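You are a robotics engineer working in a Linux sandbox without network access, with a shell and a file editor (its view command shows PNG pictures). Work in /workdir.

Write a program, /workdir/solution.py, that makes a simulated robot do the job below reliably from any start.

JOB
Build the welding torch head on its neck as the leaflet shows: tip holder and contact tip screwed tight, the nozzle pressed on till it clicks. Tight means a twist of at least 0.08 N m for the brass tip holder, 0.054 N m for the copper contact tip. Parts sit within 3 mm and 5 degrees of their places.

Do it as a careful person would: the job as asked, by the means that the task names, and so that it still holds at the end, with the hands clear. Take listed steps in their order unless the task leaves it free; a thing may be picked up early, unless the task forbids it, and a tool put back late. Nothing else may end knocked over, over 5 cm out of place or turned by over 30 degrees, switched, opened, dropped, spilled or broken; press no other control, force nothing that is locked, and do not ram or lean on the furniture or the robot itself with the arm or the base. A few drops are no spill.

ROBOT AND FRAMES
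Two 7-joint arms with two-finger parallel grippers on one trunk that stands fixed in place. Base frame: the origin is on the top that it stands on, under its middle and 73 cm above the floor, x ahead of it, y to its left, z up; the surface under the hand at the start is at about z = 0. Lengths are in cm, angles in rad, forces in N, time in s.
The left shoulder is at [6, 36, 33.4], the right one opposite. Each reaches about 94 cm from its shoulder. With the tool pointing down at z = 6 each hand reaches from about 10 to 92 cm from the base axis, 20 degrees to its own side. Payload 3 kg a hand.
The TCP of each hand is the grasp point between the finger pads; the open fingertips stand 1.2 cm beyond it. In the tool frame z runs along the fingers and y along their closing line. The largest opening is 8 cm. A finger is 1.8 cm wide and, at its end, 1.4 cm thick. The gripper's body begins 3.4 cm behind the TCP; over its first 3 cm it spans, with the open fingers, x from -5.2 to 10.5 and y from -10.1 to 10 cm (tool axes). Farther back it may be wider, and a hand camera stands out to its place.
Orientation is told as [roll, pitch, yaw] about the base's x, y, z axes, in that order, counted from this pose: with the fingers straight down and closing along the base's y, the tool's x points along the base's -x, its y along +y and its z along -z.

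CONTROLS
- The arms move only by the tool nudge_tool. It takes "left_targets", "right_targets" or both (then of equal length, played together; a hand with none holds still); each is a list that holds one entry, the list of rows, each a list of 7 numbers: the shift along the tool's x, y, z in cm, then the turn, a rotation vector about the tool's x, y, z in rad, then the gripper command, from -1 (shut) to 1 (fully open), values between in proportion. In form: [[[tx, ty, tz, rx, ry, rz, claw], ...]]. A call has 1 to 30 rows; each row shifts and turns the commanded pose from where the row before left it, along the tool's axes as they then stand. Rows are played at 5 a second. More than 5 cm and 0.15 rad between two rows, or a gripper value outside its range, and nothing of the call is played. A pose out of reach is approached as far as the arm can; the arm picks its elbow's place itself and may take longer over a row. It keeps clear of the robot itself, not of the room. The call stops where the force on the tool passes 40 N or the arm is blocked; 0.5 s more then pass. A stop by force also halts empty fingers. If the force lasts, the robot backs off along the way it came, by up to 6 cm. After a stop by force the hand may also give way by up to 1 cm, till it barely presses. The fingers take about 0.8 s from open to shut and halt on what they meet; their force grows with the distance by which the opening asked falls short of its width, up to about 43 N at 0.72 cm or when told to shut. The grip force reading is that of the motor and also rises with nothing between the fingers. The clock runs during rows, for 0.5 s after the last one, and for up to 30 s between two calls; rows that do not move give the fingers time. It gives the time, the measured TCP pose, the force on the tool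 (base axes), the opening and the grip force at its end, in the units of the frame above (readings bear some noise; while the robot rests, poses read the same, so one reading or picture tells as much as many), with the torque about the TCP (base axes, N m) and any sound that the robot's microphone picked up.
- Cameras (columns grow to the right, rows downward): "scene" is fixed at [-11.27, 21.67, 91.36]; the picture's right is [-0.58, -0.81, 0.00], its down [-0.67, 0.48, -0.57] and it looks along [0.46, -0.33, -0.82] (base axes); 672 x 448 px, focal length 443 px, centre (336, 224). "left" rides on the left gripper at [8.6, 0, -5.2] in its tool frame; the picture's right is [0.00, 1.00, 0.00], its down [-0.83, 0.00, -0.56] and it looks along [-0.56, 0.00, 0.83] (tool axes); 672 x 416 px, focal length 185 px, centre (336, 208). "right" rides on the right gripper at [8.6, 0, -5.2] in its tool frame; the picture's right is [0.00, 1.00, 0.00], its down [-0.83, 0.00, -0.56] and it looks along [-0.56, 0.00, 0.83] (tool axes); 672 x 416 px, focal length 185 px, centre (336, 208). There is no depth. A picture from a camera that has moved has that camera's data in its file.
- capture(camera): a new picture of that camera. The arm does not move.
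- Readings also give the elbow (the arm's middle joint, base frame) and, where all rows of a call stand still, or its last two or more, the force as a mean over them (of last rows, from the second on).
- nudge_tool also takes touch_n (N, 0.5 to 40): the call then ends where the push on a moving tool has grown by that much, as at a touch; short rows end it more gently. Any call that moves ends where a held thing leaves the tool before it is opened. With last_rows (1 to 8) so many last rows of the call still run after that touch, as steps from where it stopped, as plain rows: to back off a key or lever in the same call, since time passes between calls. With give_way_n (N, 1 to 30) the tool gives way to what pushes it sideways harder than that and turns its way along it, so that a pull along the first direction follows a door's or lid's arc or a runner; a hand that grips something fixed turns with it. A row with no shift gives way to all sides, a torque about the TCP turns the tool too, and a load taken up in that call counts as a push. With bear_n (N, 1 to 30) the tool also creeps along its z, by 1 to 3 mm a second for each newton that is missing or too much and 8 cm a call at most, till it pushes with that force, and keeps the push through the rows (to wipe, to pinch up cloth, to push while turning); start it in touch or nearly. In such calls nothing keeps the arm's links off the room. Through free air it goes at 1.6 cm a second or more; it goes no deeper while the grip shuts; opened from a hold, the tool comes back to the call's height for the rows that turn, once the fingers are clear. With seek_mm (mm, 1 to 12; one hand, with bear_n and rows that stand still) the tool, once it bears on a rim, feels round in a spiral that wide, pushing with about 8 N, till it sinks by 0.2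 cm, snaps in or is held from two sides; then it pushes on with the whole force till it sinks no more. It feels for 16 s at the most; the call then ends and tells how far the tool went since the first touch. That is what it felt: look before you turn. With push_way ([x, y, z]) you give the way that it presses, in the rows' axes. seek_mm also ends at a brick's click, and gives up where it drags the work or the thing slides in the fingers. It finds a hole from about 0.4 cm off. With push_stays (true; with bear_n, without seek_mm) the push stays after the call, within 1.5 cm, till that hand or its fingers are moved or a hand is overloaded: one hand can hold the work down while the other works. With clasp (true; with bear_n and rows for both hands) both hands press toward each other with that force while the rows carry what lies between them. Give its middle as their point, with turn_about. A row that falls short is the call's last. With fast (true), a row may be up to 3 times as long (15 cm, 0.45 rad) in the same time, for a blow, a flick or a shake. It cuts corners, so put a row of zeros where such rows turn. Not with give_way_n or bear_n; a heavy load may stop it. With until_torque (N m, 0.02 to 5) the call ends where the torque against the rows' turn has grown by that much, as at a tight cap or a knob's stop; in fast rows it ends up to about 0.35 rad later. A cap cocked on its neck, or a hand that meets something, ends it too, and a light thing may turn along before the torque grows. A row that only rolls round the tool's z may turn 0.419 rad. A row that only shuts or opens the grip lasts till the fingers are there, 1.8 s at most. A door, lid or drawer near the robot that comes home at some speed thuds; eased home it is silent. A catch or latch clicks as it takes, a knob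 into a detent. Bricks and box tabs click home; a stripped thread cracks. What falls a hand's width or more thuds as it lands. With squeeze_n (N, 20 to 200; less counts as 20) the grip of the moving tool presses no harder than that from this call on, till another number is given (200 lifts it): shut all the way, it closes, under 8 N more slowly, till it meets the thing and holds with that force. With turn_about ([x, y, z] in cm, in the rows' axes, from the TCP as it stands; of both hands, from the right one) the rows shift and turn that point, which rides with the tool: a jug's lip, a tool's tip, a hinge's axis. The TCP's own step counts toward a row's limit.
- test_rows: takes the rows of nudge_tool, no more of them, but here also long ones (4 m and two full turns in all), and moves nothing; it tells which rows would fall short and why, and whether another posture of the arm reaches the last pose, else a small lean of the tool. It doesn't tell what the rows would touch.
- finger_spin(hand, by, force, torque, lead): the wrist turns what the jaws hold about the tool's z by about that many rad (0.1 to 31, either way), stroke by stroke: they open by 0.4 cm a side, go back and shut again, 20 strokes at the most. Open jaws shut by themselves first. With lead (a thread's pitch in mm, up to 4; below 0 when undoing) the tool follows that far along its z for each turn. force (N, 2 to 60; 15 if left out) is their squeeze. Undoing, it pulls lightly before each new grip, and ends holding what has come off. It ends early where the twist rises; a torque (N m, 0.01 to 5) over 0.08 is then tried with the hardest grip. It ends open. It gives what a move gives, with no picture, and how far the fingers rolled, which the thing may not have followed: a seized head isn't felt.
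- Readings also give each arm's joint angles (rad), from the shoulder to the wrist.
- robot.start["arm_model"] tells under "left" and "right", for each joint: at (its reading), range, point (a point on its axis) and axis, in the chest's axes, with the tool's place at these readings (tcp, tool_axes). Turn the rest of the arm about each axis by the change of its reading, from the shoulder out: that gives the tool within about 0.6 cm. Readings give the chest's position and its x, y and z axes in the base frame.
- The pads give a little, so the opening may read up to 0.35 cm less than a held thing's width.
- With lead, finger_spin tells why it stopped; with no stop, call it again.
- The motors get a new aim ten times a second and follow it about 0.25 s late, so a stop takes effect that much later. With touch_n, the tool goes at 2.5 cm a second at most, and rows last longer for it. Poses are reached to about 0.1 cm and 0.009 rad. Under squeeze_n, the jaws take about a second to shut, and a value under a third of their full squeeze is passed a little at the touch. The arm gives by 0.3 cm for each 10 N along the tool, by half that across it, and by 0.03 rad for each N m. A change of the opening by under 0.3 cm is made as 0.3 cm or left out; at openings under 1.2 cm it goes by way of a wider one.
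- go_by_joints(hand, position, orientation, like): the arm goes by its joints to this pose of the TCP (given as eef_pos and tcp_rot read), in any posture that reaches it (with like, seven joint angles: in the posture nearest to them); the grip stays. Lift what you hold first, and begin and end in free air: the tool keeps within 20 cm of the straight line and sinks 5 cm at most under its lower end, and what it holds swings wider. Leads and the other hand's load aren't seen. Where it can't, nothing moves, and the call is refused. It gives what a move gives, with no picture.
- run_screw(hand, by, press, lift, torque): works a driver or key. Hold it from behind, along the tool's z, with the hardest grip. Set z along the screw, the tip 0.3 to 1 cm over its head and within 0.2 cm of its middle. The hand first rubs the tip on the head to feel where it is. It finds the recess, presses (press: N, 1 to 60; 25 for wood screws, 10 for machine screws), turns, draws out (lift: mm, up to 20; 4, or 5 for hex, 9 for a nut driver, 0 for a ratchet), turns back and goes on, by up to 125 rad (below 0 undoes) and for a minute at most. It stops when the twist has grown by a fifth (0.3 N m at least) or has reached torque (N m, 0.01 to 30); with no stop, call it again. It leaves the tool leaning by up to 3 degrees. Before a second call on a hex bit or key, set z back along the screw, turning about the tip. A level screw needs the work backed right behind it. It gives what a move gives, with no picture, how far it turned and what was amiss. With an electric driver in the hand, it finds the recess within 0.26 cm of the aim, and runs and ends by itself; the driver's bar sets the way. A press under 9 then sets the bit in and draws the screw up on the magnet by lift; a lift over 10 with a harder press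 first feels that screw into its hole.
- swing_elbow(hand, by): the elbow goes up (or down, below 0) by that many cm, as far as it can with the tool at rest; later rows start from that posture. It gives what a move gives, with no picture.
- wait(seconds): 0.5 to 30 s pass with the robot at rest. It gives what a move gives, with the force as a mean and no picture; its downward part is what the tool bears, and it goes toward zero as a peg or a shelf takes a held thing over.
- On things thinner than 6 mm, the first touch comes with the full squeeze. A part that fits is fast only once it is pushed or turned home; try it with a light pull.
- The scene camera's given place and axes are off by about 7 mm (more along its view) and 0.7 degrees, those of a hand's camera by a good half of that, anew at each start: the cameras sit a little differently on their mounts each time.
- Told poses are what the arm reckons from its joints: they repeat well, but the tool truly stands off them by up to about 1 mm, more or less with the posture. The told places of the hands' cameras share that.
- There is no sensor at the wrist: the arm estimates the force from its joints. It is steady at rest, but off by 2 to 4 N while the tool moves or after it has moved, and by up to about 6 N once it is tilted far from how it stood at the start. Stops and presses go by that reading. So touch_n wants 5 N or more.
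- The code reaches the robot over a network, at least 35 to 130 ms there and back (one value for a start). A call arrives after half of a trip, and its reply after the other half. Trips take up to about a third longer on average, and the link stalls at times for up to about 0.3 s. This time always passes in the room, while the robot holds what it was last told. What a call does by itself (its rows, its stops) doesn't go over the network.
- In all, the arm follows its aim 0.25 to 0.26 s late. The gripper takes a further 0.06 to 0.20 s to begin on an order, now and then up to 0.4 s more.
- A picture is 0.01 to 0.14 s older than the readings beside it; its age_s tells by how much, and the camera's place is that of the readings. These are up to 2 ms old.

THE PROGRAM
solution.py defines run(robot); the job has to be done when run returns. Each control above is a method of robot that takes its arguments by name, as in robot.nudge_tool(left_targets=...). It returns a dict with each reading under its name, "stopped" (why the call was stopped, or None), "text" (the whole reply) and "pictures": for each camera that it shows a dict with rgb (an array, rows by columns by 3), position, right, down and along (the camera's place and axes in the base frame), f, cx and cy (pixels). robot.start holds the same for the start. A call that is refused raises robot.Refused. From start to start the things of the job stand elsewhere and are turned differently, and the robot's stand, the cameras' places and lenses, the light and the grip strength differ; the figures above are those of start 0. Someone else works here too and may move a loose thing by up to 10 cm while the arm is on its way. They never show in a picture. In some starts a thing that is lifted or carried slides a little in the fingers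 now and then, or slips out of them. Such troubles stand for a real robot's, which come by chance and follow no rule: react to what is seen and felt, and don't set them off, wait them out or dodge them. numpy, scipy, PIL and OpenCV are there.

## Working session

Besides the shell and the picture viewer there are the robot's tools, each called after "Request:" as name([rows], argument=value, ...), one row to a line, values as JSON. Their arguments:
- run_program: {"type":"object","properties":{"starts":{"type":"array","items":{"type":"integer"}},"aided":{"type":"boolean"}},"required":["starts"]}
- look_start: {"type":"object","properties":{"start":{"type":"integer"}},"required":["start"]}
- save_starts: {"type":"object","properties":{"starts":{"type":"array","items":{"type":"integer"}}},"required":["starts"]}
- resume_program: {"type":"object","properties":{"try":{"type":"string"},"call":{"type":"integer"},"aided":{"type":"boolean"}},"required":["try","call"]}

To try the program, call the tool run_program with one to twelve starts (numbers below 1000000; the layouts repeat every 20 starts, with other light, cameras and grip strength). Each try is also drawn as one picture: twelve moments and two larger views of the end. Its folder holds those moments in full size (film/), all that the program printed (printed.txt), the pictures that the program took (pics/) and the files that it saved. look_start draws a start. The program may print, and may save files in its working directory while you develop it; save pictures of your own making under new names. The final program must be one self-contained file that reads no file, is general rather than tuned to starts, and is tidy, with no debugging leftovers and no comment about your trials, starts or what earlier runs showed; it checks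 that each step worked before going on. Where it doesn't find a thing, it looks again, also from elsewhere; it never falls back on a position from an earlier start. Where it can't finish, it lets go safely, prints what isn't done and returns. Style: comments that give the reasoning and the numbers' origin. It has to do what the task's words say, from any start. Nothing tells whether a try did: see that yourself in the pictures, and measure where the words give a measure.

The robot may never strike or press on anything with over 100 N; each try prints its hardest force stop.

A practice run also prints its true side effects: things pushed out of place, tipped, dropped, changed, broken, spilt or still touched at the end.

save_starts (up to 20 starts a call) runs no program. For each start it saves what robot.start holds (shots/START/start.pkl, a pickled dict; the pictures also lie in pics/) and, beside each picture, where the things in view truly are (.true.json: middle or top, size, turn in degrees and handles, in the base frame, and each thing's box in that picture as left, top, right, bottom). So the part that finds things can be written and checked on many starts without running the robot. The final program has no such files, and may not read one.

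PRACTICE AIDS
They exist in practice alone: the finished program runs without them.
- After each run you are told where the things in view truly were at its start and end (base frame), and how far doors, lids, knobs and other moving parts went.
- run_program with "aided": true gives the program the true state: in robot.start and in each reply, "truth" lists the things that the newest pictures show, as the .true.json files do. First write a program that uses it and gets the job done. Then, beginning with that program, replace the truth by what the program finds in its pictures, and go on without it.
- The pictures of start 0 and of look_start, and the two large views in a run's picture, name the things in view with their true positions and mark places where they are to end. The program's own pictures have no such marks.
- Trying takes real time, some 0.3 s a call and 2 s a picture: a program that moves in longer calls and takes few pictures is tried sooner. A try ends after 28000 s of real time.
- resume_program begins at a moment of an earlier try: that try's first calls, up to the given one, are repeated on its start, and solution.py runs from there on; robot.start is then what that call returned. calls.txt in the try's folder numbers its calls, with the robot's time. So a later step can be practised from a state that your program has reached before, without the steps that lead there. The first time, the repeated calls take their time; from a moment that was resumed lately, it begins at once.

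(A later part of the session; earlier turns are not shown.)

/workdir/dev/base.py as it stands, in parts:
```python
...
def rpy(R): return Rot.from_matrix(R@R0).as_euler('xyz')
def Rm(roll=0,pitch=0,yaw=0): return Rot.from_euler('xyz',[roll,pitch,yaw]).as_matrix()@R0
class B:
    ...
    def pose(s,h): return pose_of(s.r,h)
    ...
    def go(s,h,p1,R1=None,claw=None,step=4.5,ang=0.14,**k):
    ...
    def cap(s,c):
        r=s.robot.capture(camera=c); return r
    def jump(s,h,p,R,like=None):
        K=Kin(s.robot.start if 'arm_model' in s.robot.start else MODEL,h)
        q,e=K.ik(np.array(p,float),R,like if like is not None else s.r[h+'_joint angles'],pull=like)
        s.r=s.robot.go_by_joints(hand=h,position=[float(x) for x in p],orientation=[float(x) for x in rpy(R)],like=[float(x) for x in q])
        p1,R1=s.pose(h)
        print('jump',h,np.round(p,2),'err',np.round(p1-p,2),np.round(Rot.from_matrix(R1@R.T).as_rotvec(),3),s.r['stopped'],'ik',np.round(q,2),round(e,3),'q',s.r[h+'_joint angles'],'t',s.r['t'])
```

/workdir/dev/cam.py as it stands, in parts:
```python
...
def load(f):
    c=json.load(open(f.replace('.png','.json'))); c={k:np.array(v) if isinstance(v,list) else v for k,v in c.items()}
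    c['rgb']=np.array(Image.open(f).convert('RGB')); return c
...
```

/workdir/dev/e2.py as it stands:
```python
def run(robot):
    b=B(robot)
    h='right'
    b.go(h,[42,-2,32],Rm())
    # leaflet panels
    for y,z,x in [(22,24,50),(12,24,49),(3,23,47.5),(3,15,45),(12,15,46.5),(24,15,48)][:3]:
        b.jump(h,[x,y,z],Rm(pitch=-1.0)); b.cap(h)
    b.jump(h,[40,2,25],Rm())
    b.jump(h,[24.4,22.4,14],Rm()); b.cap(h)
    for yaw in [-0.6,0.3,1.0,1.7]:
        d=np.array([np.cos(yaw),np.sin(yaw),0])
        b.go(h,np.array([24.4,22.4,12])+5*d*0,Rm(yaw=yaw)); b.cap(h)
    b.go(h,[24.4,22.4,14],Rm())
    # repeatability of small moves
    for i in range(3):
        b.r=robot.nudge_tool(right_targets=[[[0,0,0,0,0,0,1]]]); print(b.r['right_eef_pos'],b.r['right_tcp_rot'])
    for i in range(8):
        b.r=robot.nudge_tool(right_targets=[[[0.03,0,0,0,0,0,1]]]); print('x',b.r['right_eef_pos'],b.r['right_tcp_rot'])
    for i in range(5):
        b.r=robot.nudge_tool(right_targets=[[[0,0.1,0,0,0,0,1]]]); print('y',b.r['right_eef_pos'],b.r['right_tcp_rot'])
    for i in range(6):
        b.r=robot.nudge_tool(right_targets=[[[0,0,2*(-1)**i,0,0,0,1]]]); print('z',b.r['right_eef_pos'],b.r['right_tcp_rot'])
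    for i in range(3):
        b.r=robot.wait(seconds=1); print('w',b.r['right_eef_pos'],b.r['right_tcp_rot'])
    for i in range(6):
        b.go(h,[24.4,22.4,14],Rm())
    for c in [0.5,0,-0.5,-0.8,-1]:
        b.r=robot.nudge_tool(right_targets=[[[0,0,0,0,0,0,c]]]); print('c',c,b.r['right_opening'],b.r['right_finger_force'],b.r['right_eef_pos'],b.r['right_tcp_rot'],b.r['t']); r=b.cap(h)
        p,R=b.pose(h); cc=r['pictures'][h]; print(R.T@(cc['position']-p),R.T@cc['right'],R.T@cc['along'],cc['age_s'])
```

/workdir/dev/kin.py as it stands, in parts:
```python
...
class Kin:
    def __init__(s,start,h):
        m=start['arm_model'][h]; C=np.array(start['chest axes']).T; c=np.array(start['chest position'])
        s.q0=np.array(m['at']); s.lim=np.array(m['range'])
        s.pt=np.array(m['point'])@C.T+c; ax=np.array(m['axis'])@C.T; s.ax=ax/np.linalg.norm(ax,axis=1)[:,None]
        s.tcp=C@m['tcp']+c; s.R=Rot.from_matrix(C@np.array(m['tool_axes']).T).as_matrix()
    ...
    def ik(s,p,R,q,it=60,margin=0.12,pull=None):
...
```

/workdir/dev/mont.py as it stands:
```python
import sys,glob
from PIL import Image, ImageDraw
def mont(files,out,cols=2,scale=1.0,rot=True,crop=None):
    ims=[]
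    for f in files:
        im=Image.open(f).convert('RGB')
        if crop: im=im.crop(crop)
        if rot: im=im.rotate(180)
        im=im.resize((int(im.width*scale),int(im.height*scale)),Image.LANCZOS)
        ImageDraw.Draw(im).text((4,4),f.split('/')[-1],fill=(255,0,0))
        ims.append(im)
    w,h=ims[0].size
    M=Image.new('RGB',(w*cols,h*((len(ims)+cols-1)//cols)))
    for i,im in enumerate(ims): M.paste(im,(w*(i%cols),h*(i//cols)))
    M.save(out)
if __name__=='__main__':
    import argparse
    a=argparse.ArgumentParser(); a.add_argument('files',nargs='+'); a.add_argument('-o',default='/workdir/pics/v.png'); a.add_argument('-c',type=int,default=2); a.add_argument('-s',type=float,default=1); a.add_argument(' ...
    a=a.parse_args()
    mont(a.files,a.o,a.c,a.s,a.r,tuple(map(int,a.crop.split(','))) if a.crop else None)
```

View /workdir/pics/v.png

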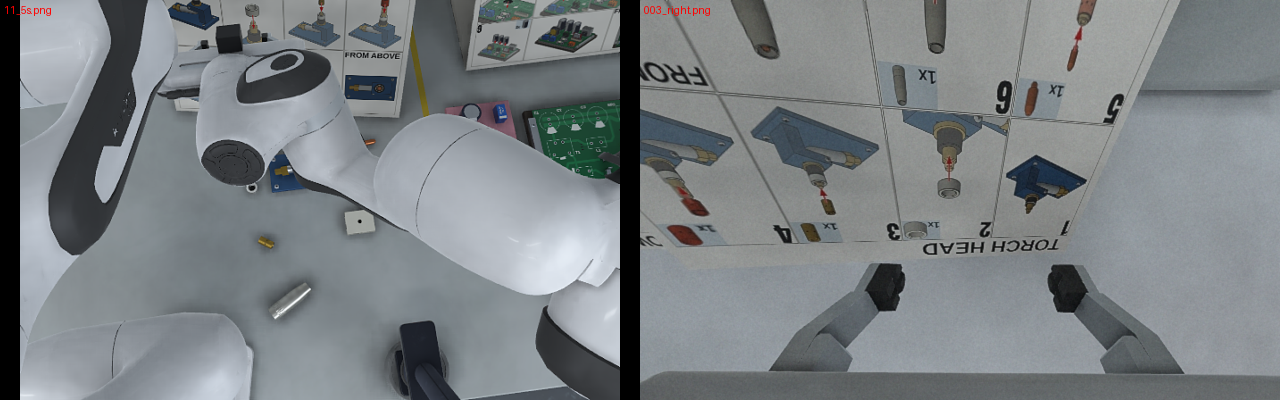

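```bash
cd /workdir; python3 - <<'EOF'
s=open('dev/e2.py').read()
s=s.replace("""    b.go(h,[42,-2,32],Rm())
""","""    b.go('left',[35,62,40],Rm(yaw=0.7))
    b.go(h,[42,-2,32],Rm())
""").replace("""    for y,z,x in [(22,24,50),(12,24,49),(3,23,47.5),(3,15,45),(12,15,46.5),(24,15,48)][:3]:
        b.jump(h,[x,y,z],Rm(pitch=-1.0)); b.cap(h)
    b.jump(h,[40,2,25],Rm())
""","""    for y,z,x in [(20,27,54),(10,27,52.5),(1,27,51)]:
        b.go(h,[x-8,y,z+1],Rm(pitch=-1.1))
        b.go(h,[x,y,z],Rm(pitch=-1.1)); b.cap(h)
    b.go(h,[40,2,28],Rm())
""")
open('dev/e2.py','w').write(s)
EOF
cat dev/kin.py dev/base.py dev/e2.py > solution.py
```

```text
(no output)
```

Request:
run_program(starts=[10], aided=true)

```text
start 10: the program ran to its end; ended at 63 s after 64 calls; force stops 0; side effects: none; picture: runs/005_start10/film.png
truly, at the start (base frame, cm): insulator ring middle [34.7, 23.9, 0.6], turned 117.0 degrees; gas diffuser middle [25.8, -3.8, 1.1], turned -11.0 degrees; brass tip holder middle [24.4, 22.4, 0.7], turned -123.0 degrees; copper contact tip middle [40.7, 1.9, 0.5], turned -86.0 degrees; gas nozzle middle [13.8, 19.3, 1.2], turned 30.0 degrees; torch head leaflet middle [57.8, 14.4, 13.3], turned -99.0 degrees; striped capacitor middle [42.0, -16.5, 3.5], turned -90.0 degrees; striped capacitor middle [35.0, -16.5, 3.5], turned 0.0 degrees; board relay middle [42.5, -22.9, 2.1], turned 0.0 degrees; pink parts pad middle [35.0, -19.5, 0.6], turned -90.0 degrees; board relay middle [35.5, -22.9, 2.1], turned 0.0 degrees; striped capacitor middle [28.0, -16.5, 3.5], turned 180.0 degrees
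truly, at the end (base frame, cm): insulator ring middle [34.7, 23.9, 0.6], turned 117.0 degrees; gas diffuser middle [25.8, -3.8, 1.1], turned -11.0 degrees; brass tip holder middle [24.4, 22.4, 0.7], turned -123.0 degrees; copper contact tip middle [40.7, 1.9, 0.5], turned -86.0 degrees; gas nozzle middle [13.8, 19.3, 1.2], turned 30.0 degrees; contact tip rack middle [26.0, 5.5, 0.6], turned -90.0 degrees; torch head leaflet middle [57.8, 14.4, 13.3], turned -99.0 degrees; striped capacitor middle [28.0, -16.5, 3.5], turned 180.0 degrees; striped capacitor middle [35.0, -16.5, 3.5], turned 0.0 degrees; striped capacitor middle [42.0, -16.5, 3.5], turned -90.0 degrees
, 22.68, 14.09] [0.004, 0.0, -0.007]
y [24.14, 22.78, 14.06] [0.004, 0.0, -0.007]
y [24.14, 22.9, 14.05] [0.004, 0.0, -0.007]
z [24.16, 22.91, 12.08] [0.004, 0.0, -0.007]
z [24.14, 22.86, 14.11] [0.005, 0.0, -0.007]
z [24.13, 22.89, 12.01] [0.004, 0.002, -0.007]
z [24.13, 22.85, 14.02] [0.004, 0.0, -0.007]
z [24.15, 22.92, 12.15] [0.005, 0.0, -0.007]
z [24.23, 22.84, 14.05] [0.004, 0.0, -0.007]
w [24.23, 22.86, 14.05] [0.004, 0.0, -0.007]
w [24.23, 22.86, 14.05] [0.004, 0.0, -0.007]
w [24.23, 22.86, 14.05] [0.004, 0.0, -0.007]
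go right [24.4 22.4 14. ] err [-0.04  0.    0.04] [0.003 0.    0.002] None F [-1.1, 1.4, 0.5] q [1.262, 0.443, 0.005, 1.986, 0.0, 0.707, 1.264] t 53.1
go right [24.4 22.4 14. ] err [-0.05  0.02  0.04] [-0.003  0.002  0.002] None F [1.6, 1.5, 1.0] q [1.295, 0.447, -0.03, 1.979, 0.021, 0.721, 1.25] t 53.9
go right [24.4 22.4 14. ] err [ 0.03  0.   -0.09] [-0.003  0.002  0.002] None F [0.8, 0.9, 0.5] q [1.293, 0.45, -0.03, 1.977, 0.021, 0.719, 1.25] t 54.8
go right [24.4 22.4 14. ] err [0.07 0.02 0.06] [ 0.003 -0.    -0.005] None F [0.3, 0.1, 1.4] q [1.293, 0.445, -0.03, 1.983, 0.023, 0.71, 1.255] t 55.6
go right [24.4 22.4 14. ] err [-0.05 -0.04 -0.03] [0.002 0.    0.005] None F [-0.2, 2.0, -0.5] q [1.293, 0.445, -0.028, 1.986, 0.021, 0.709, 1.248] t 56.4
go right [24.4 22.4 14. ] err [-0.04 -0.03 -0.04] [-0.007  0.002 -0.005] None F [-1.3, 1.4, 0.0] q [1.295, 0.449, -0.03, 1.977, 0.019, 0.723, 1.258] t 57.2
c 0.5 6.01 0.1 [24.39, 22.43, 13.97] [-0.007, 0.002, -0.005] 58.3
[ 8.71076384  0.01008009 -5.20278692] [-5.13751074e-04  1.00003879e+00 -1.01230560e-04] [-5.61892476e-01 -2.08556894e-04  8.27199596e-01] 0.035
c 0 4.0 0.1 [24.39, 22.43, 13.97] [-0.007, 0.002, -0.005] 59.4
[ 8.71076384  0.01008009 -5.20278692] [-5.13751074e-04  1.00003879e+00 -1.01230560e-04] [-5.61892476e-01 -2.08556894e-04  8.27199596e-01] 0.032
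c -0.5 2.0 0.0 [24.38, 22.43, 13.97] [-0.007, 0.002, -0.005] 60.8
[ 8.71074384  0.01015009 -5.19278718] [-5.13751074e-04  1.00003879e+00 -1.01230560e-04] [-5.61892476e-01 -2.08556894e-04  8.27199596e-01] 0.029
c -0.8 0.79 0.1 [24.38, 22.43, 13.97] [-0.007, 0.002, -0.005] 61.9
[ 8.71074384  0.01015009 -5.19278718] [-5.13751074e-04  1.00003879e+00 -1.01230560e-04] [-5.61892476e-01 -2.08556894e-04  8.27199596e-01] 0.036
c -1 0.0 31.8 [24.38, 22.43, 13.97] [-0.007, 0.002, -0.005] 63.0
[ 8.71074384  0.01015009 -5.19278718] [-5.13751074e-04  1.00003879e+00 -1.01230560e-04] [-5.61892476e-01 -2.08556894e-04  8.27199596e-01] 0.042
```

```bash
cd /workdir; head -36 runs/005_start10/printed.txt | cut -c1-220; ls runs/005_start10/pics/*.png | xargs -n1 basename | tr '\n' ' '; F=($(ls runs/005_start10/pics/*_right.png)); python3 dev/mont.py -r -s 1.4 -c 2 --crop 60,0,612,300 ${F[1]} ${F[2]} ${F[3]} ${F[4]}
```

```text
go left [35. 62. 40.] err [-0.01  0.05 -0.05] [-0.001 -0.003  0.003] None F [-0.9, 1.7, -1.5] q [-0.398, -0.555, -0.283, 2.417, -0.152, 1.264, 0.108] t 2.0
go right [42. -2. 32.] err [-0.06  0.01 -0.08] [ 0.002 -0.005  0.   ] None F [2.2, 1.0, 0.3] q [0.576, -0.147, 0.178, 2.271, 0.028, 1.011, 0.737] t 3.4
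go right [46. 20. 28.] err [ 0.03 -0.01 -0.05] [-0.001  0.009  0.004] None F [0.7, 1.0, -1.2] q [1.665, 0.443, -0.635, 1.908, -1.241, 0.74, 2.065] t 6.3
go right [54. 20. 27.] err [-0.04  0.04  0.11] [-0.003 -0.001 -0.004] None F [0.9, 1.9, 1.8] q [1.506, 0.579, -0.63, 1.752, -1.208, 0.627, 2.0] t 7.3
go right [44.5 10.  28. ] err [ 0.06 -0.09 -0.14] [0.003 0.001 0.006] None F [2.7, 0.3, 3.2] q [2.356, 0.644, -1.466, 2.281, -1.061, 0.342, 2.066] t 9.1
go right [52.5 10.  27. ] err [ 0.05 -0.06  0.1 ] [ 0.001 -0.001 -0.006] None F [1.8, -0.4, 1.6] q [2.094, 0.852, -1.391, 2.166, -0.763, 0.138, 1.84] t 10.2
go right [43.  1. 28.] err [-0.06  0.03 -0.07] [ 0.004 -0.003  0.004] None F [2.3, 1.4, 0.0] q [2.569, 0.951, -1.705, 2.625, -0.59, 0.002, 1.726] t 11.5
go right [51.  1. 27.] err [-0.06  0.05  0.03] [-0.01  -0.001 -0.001] None F [0.9, -1.5, 1.3] q [2.239, 0.972, -1.574, 2.464, -0.583, -0.112, 1.682] t 12.5
go right [40.  2. 28.] err [0.05 0.03 0.09] [0.007 0.003 0.003] None F [0.4, 0.2, 2.7] q [2.784, 0.138, -1.963, 2.269, 0.168, 0.93, 0.714] t 14.9
jump right [24.4 22.4 14. ] err [ 0.01 -0.04  0.04] [-0.002  0.002  0.004] None ik [ 2.74 -1.32 -1.66  2.06 -1.39  1.38  1.96] 0.862 q [1.344, 0.447, -0.082, 1.983, 0.056, 0.716, 1.225] t 18.7
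go right [24.4 22.4 12. ] err [-0.02  0.06 -0.12] [ 0.001 -0.004 -0.007] None F [1.0, -0.5, 0.7] q [1.44, 0.494, -0.178, 1.981, 0.129, 0.675, 1.791] t 20.5
go right [24.4 22.4 12. ] err [-0.01  0.01  0.09] [0.003 0.001 0.004] None F [-0.5, 0.3, 1.8] q [1.264, 0.482, 0.002, 1.984, 0.003, 0.672, 0.958] t 22.6
go right [24.4 22.4 12. ] err [ 0.   -0.01 -0.02] [0.003 0.001 0.004] None F [0.7, 2.5, 0.3] q [1.134, 0.487, 0.134, 1.984, -0.099, 0.675, 0.328] t 24.3
go right [24.4 22.4 12. ] err [ 0.05 -0.02 -0.06] [-0.007 -0.002  0.   ] None F [-0.2, 1.3, 1.2] q [1.009, 0.503, 0.264, 1.974, -0.204, 0.695, -0.3] t 26.1
go right [24.4 22.4 14. ] err [0.  0.  0.1] [ 0.005  0.002 -0.011] None F [1.0, 1.0, 1.3] q [1.272, 0.442, -0.007, 1.986, 0.009, 0.709, 1.271] t 29.4
[24.43, 22.39, 14.07] [0.004, 0.0, -0.007]
[24.43, 22.39, 14.07] [0.004, 0.0, -0.007]
[24.43, 22.39, 14.07] [0.004, 0.0, -0.007]
x [24.43, 22.39, 14.07] [0.004, 0.0, -0.007]
x [24.43, 22.39, 14.07] [0.004, 0.0, -0.007]
x [24.31, 22.39, 14.07] [0.004, 0.0, -0.007]
x [24.31, 22.4, 14.07] [0.004, 0.0, -0.007]
x [24.31, 22.39, 14.07] [0.004, 0.0, -0.007]
x [24.21, 22.39, 14.08] [0.004, 0.0, -0.007]
x [24.22, 22.39, 14.09] [0.004, 0.0, -0.007]
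x [24.22, 22.39, 14.09] [0.004, 0.0, -0.007]
y [24.22, 22.39, 14.09] [0.004, 0.0, -0.007]
y [24.21, 22.59, 14.06] [0.004, 0.0, -0.007]
y [24.24, 22.68, 14.09] [0.004, 0.0, -0.007]
y [24.14, 22.78, 14.06] [0.004, 0.0, -0.007]
y [24.14, 22.9, 14.05] [0.004, 0.0, -0.007]
z [24.16, 22.91, 12.08] [0.004, 0.0, -0.007]
z [24.14, 22.86, 14.11] [0.005, 0.0, -0.007]
z [24.13, 22.89, 12.01] [0.004, 0.002, -0.007]
z [24.13, 22.85, 14.02] [0.004, 0.0, -0.007]
z [24.15, 22.92, 12.15] [0.005, 0.0, -0.007]
000_left.png 000_right.png 000_scene.png 006_right.png 009_right.png 013_right.png 017_right.png 019_right.png 021_right.png 024_right.png 026_right.png 066_right.png 068_right.png 070_right.png 072_right.png 074_right.png 
```

View /workdir/pics/v.png

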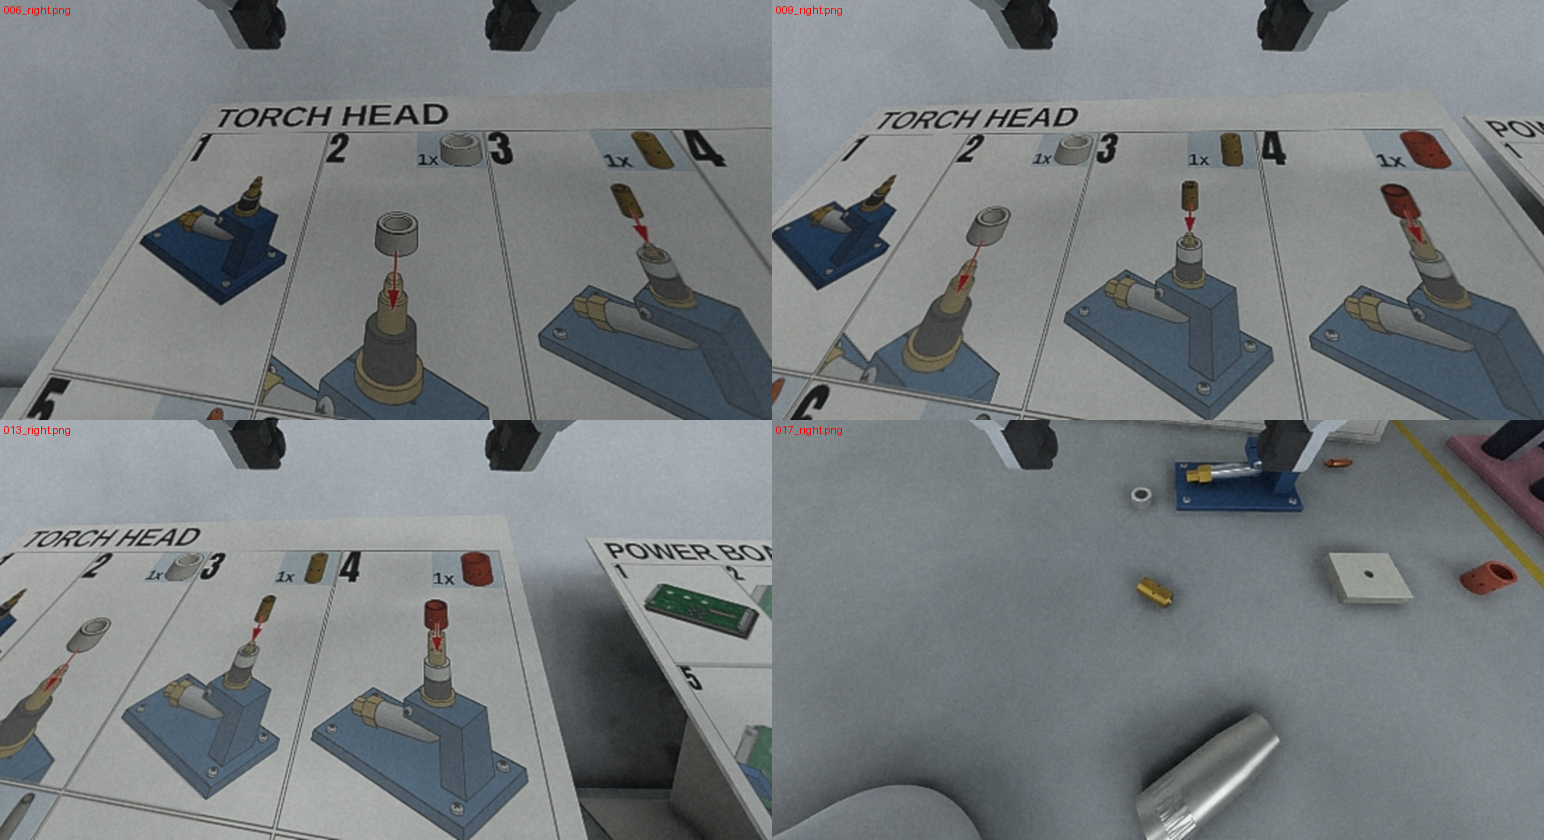

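```bash
cd /workdir; cat >> dev/kin.py <<'EOF'
    def best(s,p,R,near=None):
        sg=s.ax[0][2]
        az=np.arctan2(p[1]-s.pt[0][1],p[0]-s.pt[0][0])
        out=[]
        for q7 in (-2.6,-0.8,1.0):
            seed=np.array([sg*az,0.3,0,2.2,0,0.7,q7])
            q,e=s.ik(p,R,seed,pull=np.array([sg*az,0.3,0,2.2,0,0.7,-0.8]))
            if e<2e-3:
                u=(q-s.lim.mean(1))/((s.lim[:,1]-s.lim[:,0])/2)
                out.append((np.sum(u**8)+0.2*q[2]**2+0.1*q[4]**2+(0 if near is None else 0.02*np.sum((q-near)**2)),q))
        return min(out,key=lambda o:o[0])[1] if out else None
EOF
python3 - <<'EOF'
s=open('/workdir/dev/base.py').read()
s=s[:s.index('    def jump')]
s+='''    def jump(s,h,p,R):
        K=Kin(MODEL[0],h)
        q=K.best(np.array(p,float),R,np.array(s.r[h+'_joint angles']))
        s.r=s.robot.go_by_joints(hand=h,position=[float(x) for x in p],orientation=[float(x) for x in rpy(R)],like=[float(x) for x in q])
        p1,R1=s.pose(h)
        print('jump',h,np.round(p,2),'err',np.round(p1-p,2),np.round(Rot.from_matrix(R1@R.T).as_rotvec(),3),s.r['stopped'],'ik',np.round(q,2),'q',s.r[h+'_joint angles'],'t',s.r['t'])
    def grip(s,h,c,**k):
        s.claw[h]=c
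        s.r=s.robot.nudge_tool(**{h+'_targets':[[[0,0,0,0,0,0,c]]]},**k)
        print('grip',h,c,'open',s.r[h+'_opening'],'gf',s.r[h+'_finger_force'],'F',s.r[h+'_wrist_force'],s.r['stopped'])
def frame(z,x):
    z=np.array(z,float); z/=np.linalg.norm(z); x=np.array(x,float); x=x-z*(x@z); x/=np.linalg.norm(x)
    return np.c_[x,np.cross(z,x),z]
def truth(r,name):
    for t in r.get('truth',[]):
        if name in t['name']: return t
MODEL=[%r]
'''%({k:v for k,v in __import__('pickle').load(open('/workdir/shots/10/start.pkl','rb')).items() if k in('arm_model','chest axes','chest position')},)
open('/workdir/dev/base.py','w').write(s)
EOF
cat > dev/e3.py <<'EOF'
def run(robot):
    b=B(robot)
    b.go('left',[35,55,42],Rm(yaw=0.3))
    h='right'
    b.go(h,[42,-2,36],Rm())
    a=np.radians(-123+180); u=np.array([np.cos(a),np.sin(a),0])
    c=np.array([24.4,22.4,0.7])
    R=frame([0,0,-1],-u)
    b.jump(h,c+[0,0,14],R)
    b.go(h,c+[0,0,2]+u*5,R,claw=0); b.cap(h)
    b.go(h,c+[0,0,2]+u*1,R); b.cap(h)
    b.go(h,c+[0,0,0.7]-u*0.9,R,touch_n=8); b.cap(h)
    b.go(h,c+[0,0,-0.3]-u*0.9,R,touch_n=8,step=0.1); b.cap(h)
    p,_=b.pose(h)
    b.go(h,p+[0,0,0.25],R)
    b.grip(h,-1,squeeze_n=30); b.cap(h)
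    b.go(h,c+[0,0,14],R); b.cap(h)
    H=np.array([36,0,28.])
    RA=frame([0,1,-1],[0,-1,-1]); RB=frame([0,-1,-1],[0,1,-1])
    b.jump(h,H,RA); b.cap(h)
    b.jump('left',H-RB[:,2]*14,RB); b.cap('left')
    b.grip('left',0)
    for d in [8,5,3.5,2.5,1.9]:
        r=b.go('left',H-RB[:,2]*d,RB); b.cap('left')
    print(r['text'])
    b.cap(h); b.cap('scene')
EOF
cat dev/kin.py dev/base.py dev/e3.py > solution.py
```

```text
(no output)
```

Request:
run_program(starts=[10], aided=true)

```text
start 10: the program ran to its end; ended at 28 s after 33 calls; force stops 0; side effects: torch holder is still touched; picture: runs/006_start10/film.png
truly, at the start (base frame, cm): insulator ring middle [34.7, 23.9, 0.6], turned 117.0 degrees; gas diffuser middle [25.8, -3.8, 1.1], turned -11.0 degrees; brass tip holder middle [24.4, 22.4, 0.7], turned -123.0 degrees; copper contact tip middle [40.7, 1.9, 0.5], turned -86.0 degrees; gas nozzle middle [13.8, 19.3, 1.2], turned 30.0 degrees; torch head leaflet middle [57.8, 14.4, 13.3], turned -99.0 degrees; striped capacitor middle [42.0, -16.5, 3.5], turned -90.0 degrees; striped capacitor middle [35.0, -16.5, 3.5], turned 0.0 degrees; board relay middle [42.5, -22.9, 2.1], turned 0.0 degrees; pink parts pad middle [35.0, -19.5, 0.6], turned -90.0 degrees; board relay middle [35.5, -22.9, 2.1], turned 0.0 degrees; striped capacitor middle [28.0, -16.5, 3.5], turned 180.0 degrees
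truly, at the end (base frame, cm): insulator ring middle [34.7, 23.9, 0.6], turned 117.0 degrees; gas diffuser middle [25.8, -3.8, 1.1], turned -11.0 degrees; brass tip holder middle [36.0, 1.1, 28.1], turned -79.0 degrees; gas nozzle middle [13.8, 19.3, 1.2], turned 30.0 degrees; striped capacitor middle [35.0, -16.5, 3.5], turned 0.0 degrees; contact tip rack middle [26.0, 5.5, 0.6], turned -90.0 degrees; striped capacitor middle [42.0, -16.5, 3.5], turned -90.0 degrees; striped capacitor middle [28.0, -16.5, 3.5], turned 180.0 degrees; torch head leaflet middle [57.8, 14.4, 13.3], turned -99.0 degrees; pink parts pad middle [35.0, -19.5, 0.6], turned -90.0 degrees; board relay middle [35.5, -22.9, 2.1], turned 0.0 degrees; board relay middle [42.5, -22.9, 2.1], turned 0.0 degrees; ring choke middle [28.0, -22.9, 2.6], turned 0.0 degrees
sked; the commanded pose now lies on the row's line, as far along as the tool got F [0.9, 0.9, 1.6] q [1.328, 0.7, -0.054, 1.965, 0.079, 0.478, 0.225] t 11.1
go right [23.92 21.7   1.49] err [-0.03 -0.09 -0.01] [0.    0.    0.007] None F [0.3, 0.6, 2.0] q [1.326, 0.693, -0.054, 1.97, 0.075, 0.48, 0.218] t 12.0
grip right -1 open 1.32 gf 27.2 F [0.3, 0.7, 2.2] None
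go right [24.4 22.4 14.7] err [0.03 0.01 0.03] [-0.003 -0.001 -0.002] None F [-0.3, 2.2, 0.6] q [1.325, 0.435, -0.063, 1.979, 0.037, 0.73, 0.248] t 15.2
jump right [36.  0. 28.] err [-0.01 -0.    0.  ] [-0.005  0.001 -0.005] None ik [ 1.02 -0.3  -0.19  2.66  1.27  0.47 -1.84] q [1.011, -0.297, -0.178, 2.662, 1.264, 0.468, -1.826] t 19.0
jump left [36.   9.9 37.9] err [0.   0.   0.02] [-0.001 -0.005  0.003] None ik [ 0.94 -0.76 -0.38  2.78  0.6   0.7  -1.37] q [0.923, -0.754, -0.37, 2.777, 0.611, 0.698, -1.381] t 21.9
grip left 0 open 4.0 gf 0.0 F [0.4, 4.1, -0.7] None
go left [36.    5.66 33.66] err [-0.04 -0.01 -0.02] [ 0.002  0.005 -0.005] None F [-0.6, 3.8, -0.3] q [1.089, -0.597, -0.41, 2.77, 0.77, 0.531, -1.487] t 24.3
go left [36.    3.54 31.54] err [ 0.04  0.   -0.04] [ 0.    -0.004  0.003] None F [-0.6, 4.4, 1.4] q [1.223, -0.518, -0.471, 2.756, 0.869, 0.424, -1.559] t 25.2
go left [36.    2.47 30.47] err [-0.01  0.02 -0.01] [ 0.     0.004 -0.006] None F [1.3, 3.3, 0.8] q [1.279, -0.471, -0.503, 2.735, 0.929, 0.408, -1.607] t 26.1
go left [36.    1.77 29.77] err [ 0.   -0.01  0.07] [-0.001 -0.004  0.002] None F [0.4, 2.8, 0.5] q [1.319, -0.443, -0.518, 2.724, 0.984, 0.375, -1.644] t 27.1
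go left [36.    1.34 29.34] err [0.01 0.07 0.08] [-0.002  0.003  0.001] None F [-1.7, 6.4, 2.3] q [1.342, -0.424, -0.532, 2.716, 1.016, 0.374, -1.669] t 28.0
t: 28.0
left_eef_pos: [36.01, 1.41, 29.42]
left_tcp_rot: [-0.004, -0.787, -1.567]
left_wrist_force: [-1.7, 6.4, 2.3]
left_ft_torque: [-0.24, -0.09, 0.16]
left_opening: 4.0
left_finger_force: 0.0
left_joint angles: [1.342, -0.424, -0.532, 2.716, 1.016, 0.374, -1.669]
left_elbow: [8.59, 43.32, 65.12]
right_eef_pos: [36.01, -0.09, 27.87]
right_tcp_rot: [-0.002, -0.785, 1.573]
right_wrist_force: [-0.6, 0.7, 1.7]
right_ft_torque: [-0.2, 0.1, -0.16]
right_opening: 1.32
right_finger_force: 26.8
right_joint angles: [1.011, -0.297, -0.183, 2.663, 1.276, 0.473, -1.847]
right_elbow: [6.5, -38.0, 66.0]
left joints allow a turn about the tool's z of: [3.491, -3.84]
chest position: [0.01, 0.0, 33.39]
chest axes: [[1.0, 0.0, 0.0], [0.0, 1.0, 0.0], [0.0, 0.0, 1.0]]
```

```bash
cd /workdir; head -9 runs/006_start10/printed.txt | cut -c1-420; F=($(ls runs/006_start10/pics/*.png | grep -v 000_)); echo ${F[@]##*/}; python3 dev/mont.py -r -s 0.95 -c 3 ${F[0]} ${F[1]} ${F[4]} ${F[6]} ${F[7]} ${F[9]} ${F[11]} ${F[12]} ${F[13]}
```

```text
go left [35. 55. 42.] err [-0.08  0.02 -0.05] [ 0.003 -0.001  0.   ] None F [-0.1, 0.5, -0.6] q [-0.267, -0.705, -0.246, 2.473, -0.162, 1.36, -0.12] t 1.8
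go right [42. -2. 36.] err [-0.05 -0.01  0.03] [ 0.002 -0.004  0.   ] None F [0.3, 0.2, 0.9] q [0.572, -0.183, 0.176, 2.201, 0.033, 1.117, 0.731] t 3.2
jump right [24.4 22.4 14.7] err [ 0.03  0.03 -0.04] [ 0.     0.    -0.002] None ik [ 1.43  0.44 -0.17  1.98  0.11  0.73  0.2 ] q [1.414, 0.44, -0.155, 1.979, 0.098, 0.73, 0.208] t 5.4
go right [27.12 26.59  2.7 ] err [-0.07  0.05  0.13] [-0.002  0.001 -0.003] None F [0.5, 1.2, 2.3] q [1.307, 0.787, -0.065, 1.731, 0.08, 0.627, 0.206] t 6.6
go right [24.94 23.24  2.7 ] err [ 0.07 -0.07 -0.09] [0.004 0.    0.007] None F [0.3, 0.5, 1.3] q [1.321, 0.703, -0.059, 1.908, 0.075, 0.529, 0.209] t 7.5
go right [23.91 21.65  1.4 ] err [-0.01 -0.07  0.03] [ 0.     0.    -0.004] None F [1.4, 0.8, 2.6] q [1.328, 0.695, -0.056, 1.97, 0.079, 0.478, 0.225] t 9.1
go right [23.91 21.65  0.4 ] err [0.01 0.05 0.84] [ 0.     0.    -0.004] stopped in row 6 (right hand): the force on the tool changed by as much as was asked; the commanded pose now lies on the row's line, as far along as the tool got F [0.9, 0.9, 1.6] q [1.328, 0.7, -0.054, 1.965, 0.079, 0.478, 0.225] t 11.1
go right [23.92 21.7   1.49] err [-0.03 -0.09 -0.01] [0.    0.    0.007] None F [0.3, 0.6, 2.0] q [1.326, 0.693, -0.054, 1.97, 0.075, 0.48, 0.218] t 12.0
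grip right -1 open 1.32 gf 27.2 F [0.3, 0.7, 2.2] None
006_right.png 008_right.png 010_right.png 013_right.png 016_right.png 018_right.png 021_right.png 023_left.png 027_left.png 029_left.png 031_left.png 033_left.png 035_left.png 036_right.png 037_scene.png
```

View /workdir/pics/v.png

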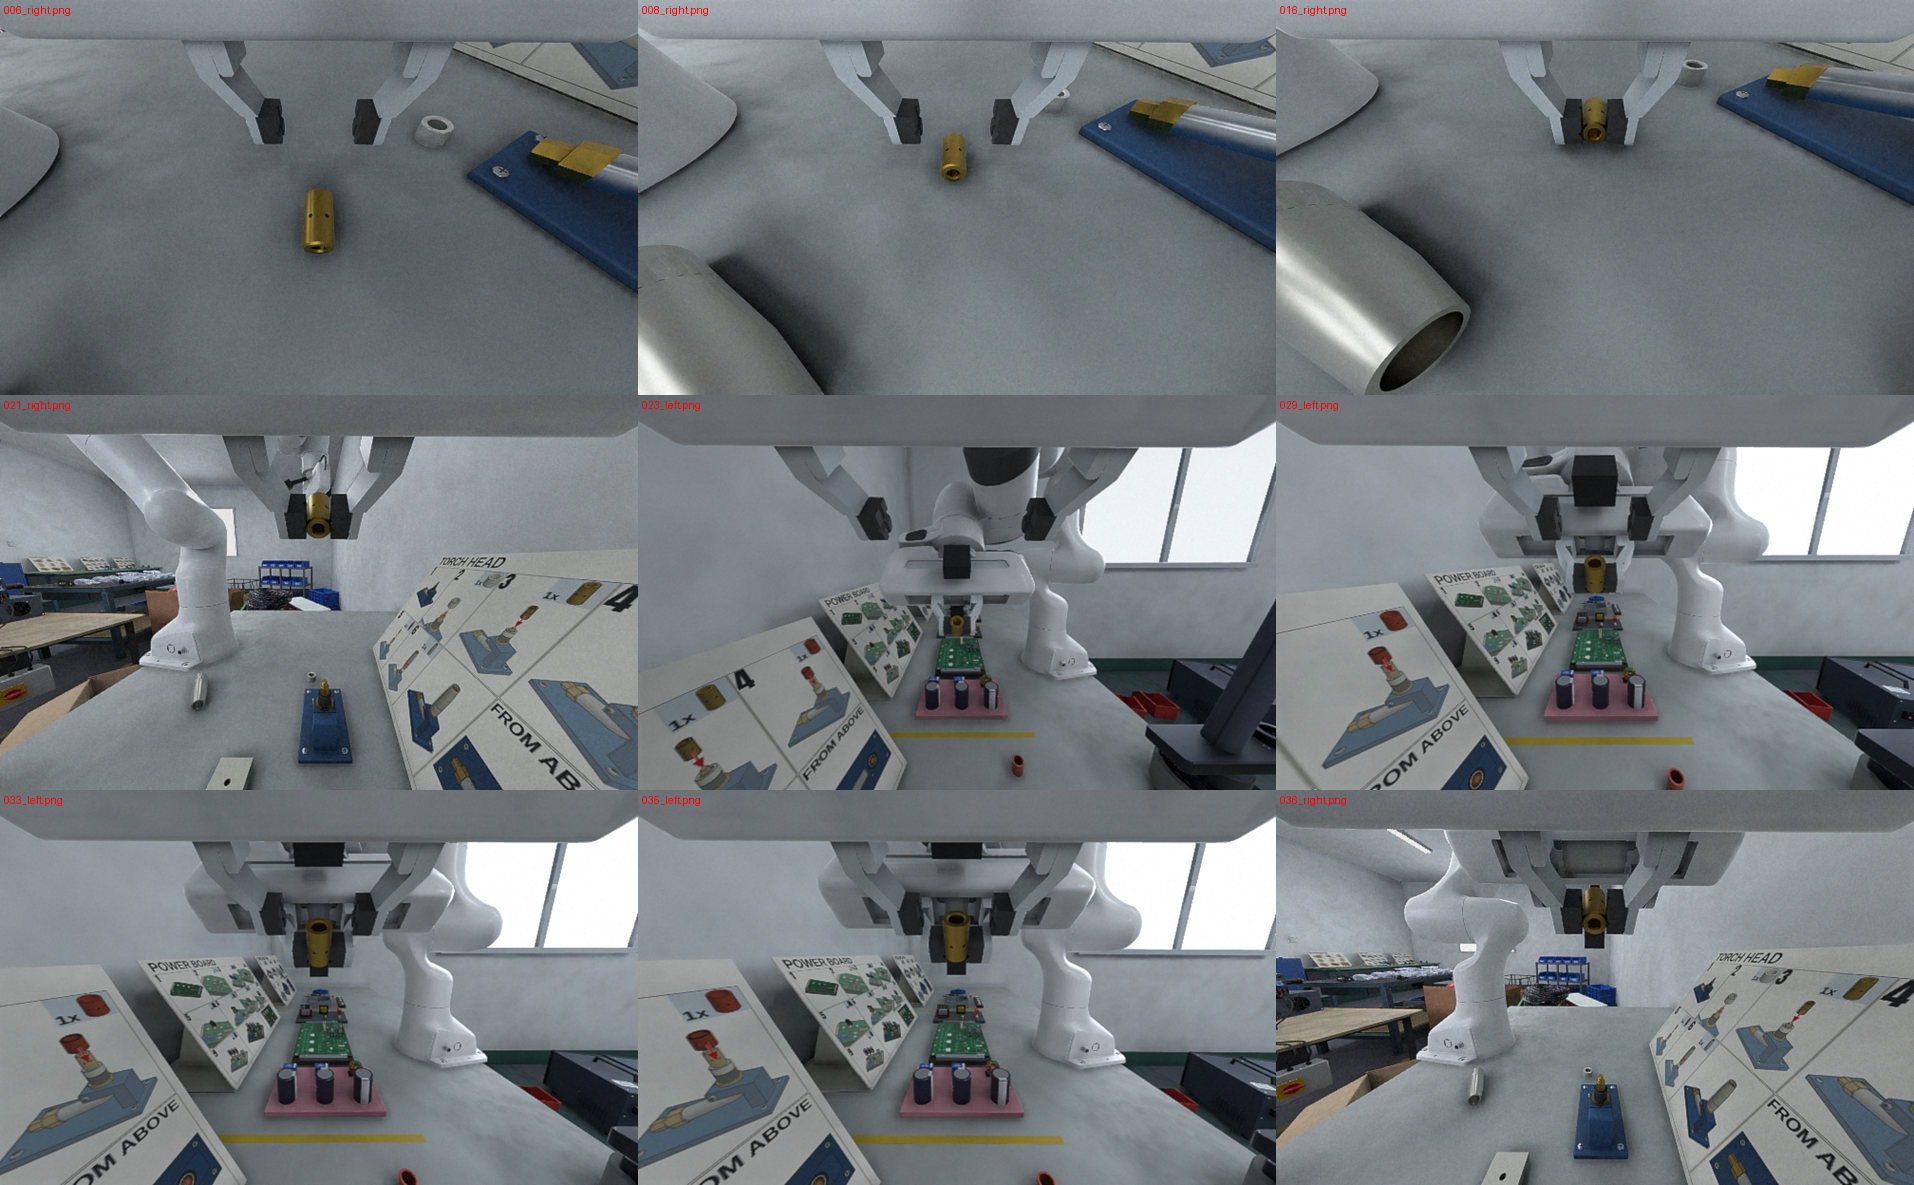

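```bash
cd /workdir; python3 - <<'EOF'
import sys; sys.path.insert(0,'/workdir/dev')
from PIL import Image
P='runs/006_start10/pics/'
def cr(f,box,s): 
    im=Image.open(f).convert('RGB').crop(box).rotate(180); return im.resize((im.width*s,im.height*s),Image.BICUBIC)
ims=[cr(P+'006_right.png',(266,140,406,330),4),cr(P+'016_right.png',(266,200,406,390),4),cr(P+'033_left.png',(266,200,406,390),4)]
M=Image.new('RGB',(560*3,760+400))
for i,im in enumerate(ims): M.paste(im,(560*i,0))
M.paste(cr('runs/005_start10/pics/066_right.png',(226,250,446,350),4),(0,760))
M.paste(cr('runs/005_start10/pics/074_right.png',(246,250,426,350),4),(900,760))
M.save('pics/v.png')
EOF
```

```text
(no output)
```

View /workdir/pics/v.png

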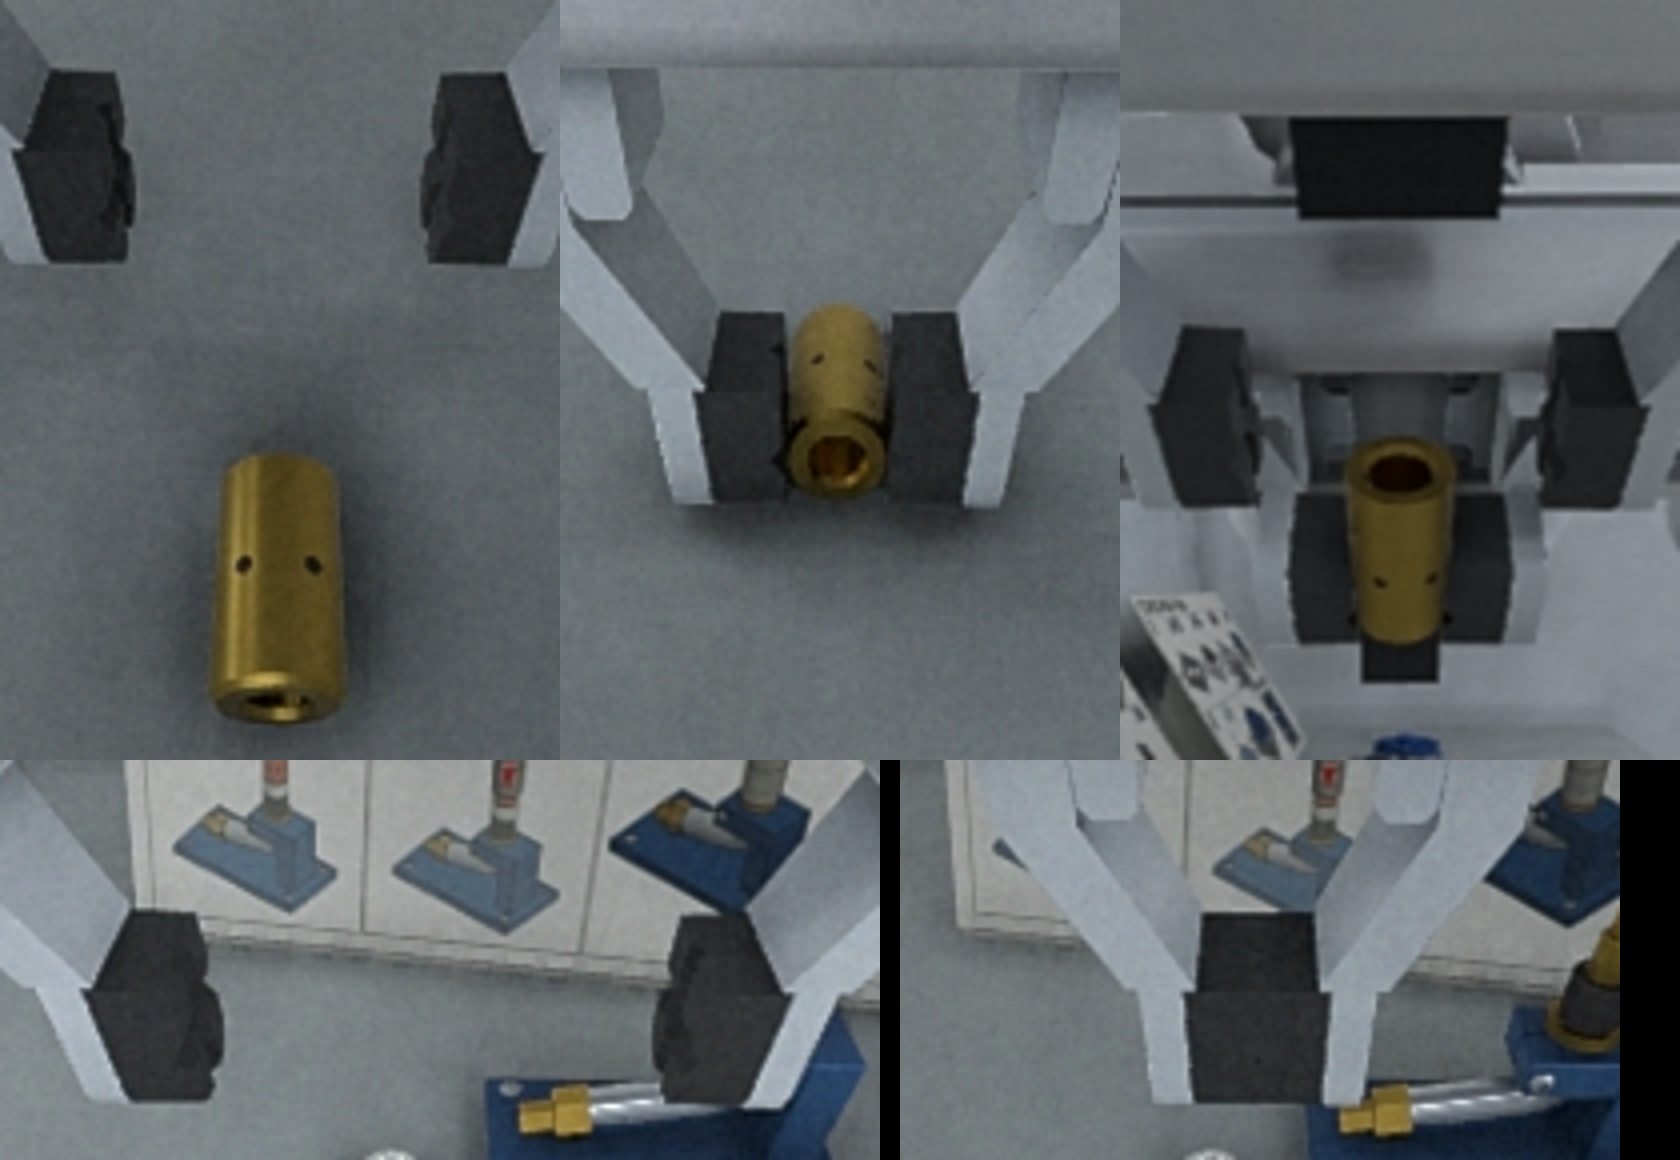

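```bash
cd /workdir; cat > dev/e4.py <<'EOF'
def run(robot):
    b=B(robot)
    rack=None
    log=[]
    def cap(h):
        r=b.cap(h); c=dict(r['pictures'][h]); c['tool']=b.pose(h); c['open']=b.r[h+'_opening']; c['hand']=h; c['truth']=r.get('truth'); c['q']=b.r[h+'_joint angles']; log.append(c); return r
    for h,sg in (('left',1),('right',-1)):
        p,R=b.pose(h); b.go(h,[p[0],p[1],max(p[2],36)],R)
        b.go(h,[36,sg*58,40],Rm(yaw=0.3*sg))
    for h,sg in (('left',1),('right',-1)):
        b.go(h,[32,sg*3,26],Rm()); r=cap(h)
        t=truth(r,'rack'); N=np.array(t['centre'])+[11,6.5,-0.6]
        b.grip(h,-1); cap(h); b.grip(h,0); cap(h); b.grip(h,1)
        for d,o in [((0,0,20),(0,-0.4,0)),((0,0,20),(0,0,0.8)),((0,0,20),(0,0,-0.8)),((-3,6,24),(0.3,-0.3,0.3)),((-3,-6,24),(-0.3,-0.3,-0.3)),((0,0,12.5),(0,0,0)),((0,0,12.5),(0,0,1.2)),((0,0,12.5),(0,0,-1.2)),((1.5,0,10.5),(0,0,0))]:
            b.go(h,N+d,Rm(*o)); cap(h)
        b.go(h,[32,sg*3,30],Rm())
        b.go(h,[36,sg*58,40],Rm(yaw=0.3*sg))
    pickle.dump(log,open('log.pkl','wb'))
EOF
cat dev/kin.py dev/base.py dev/e4.py > solution.py
```

```text
(no output)
```

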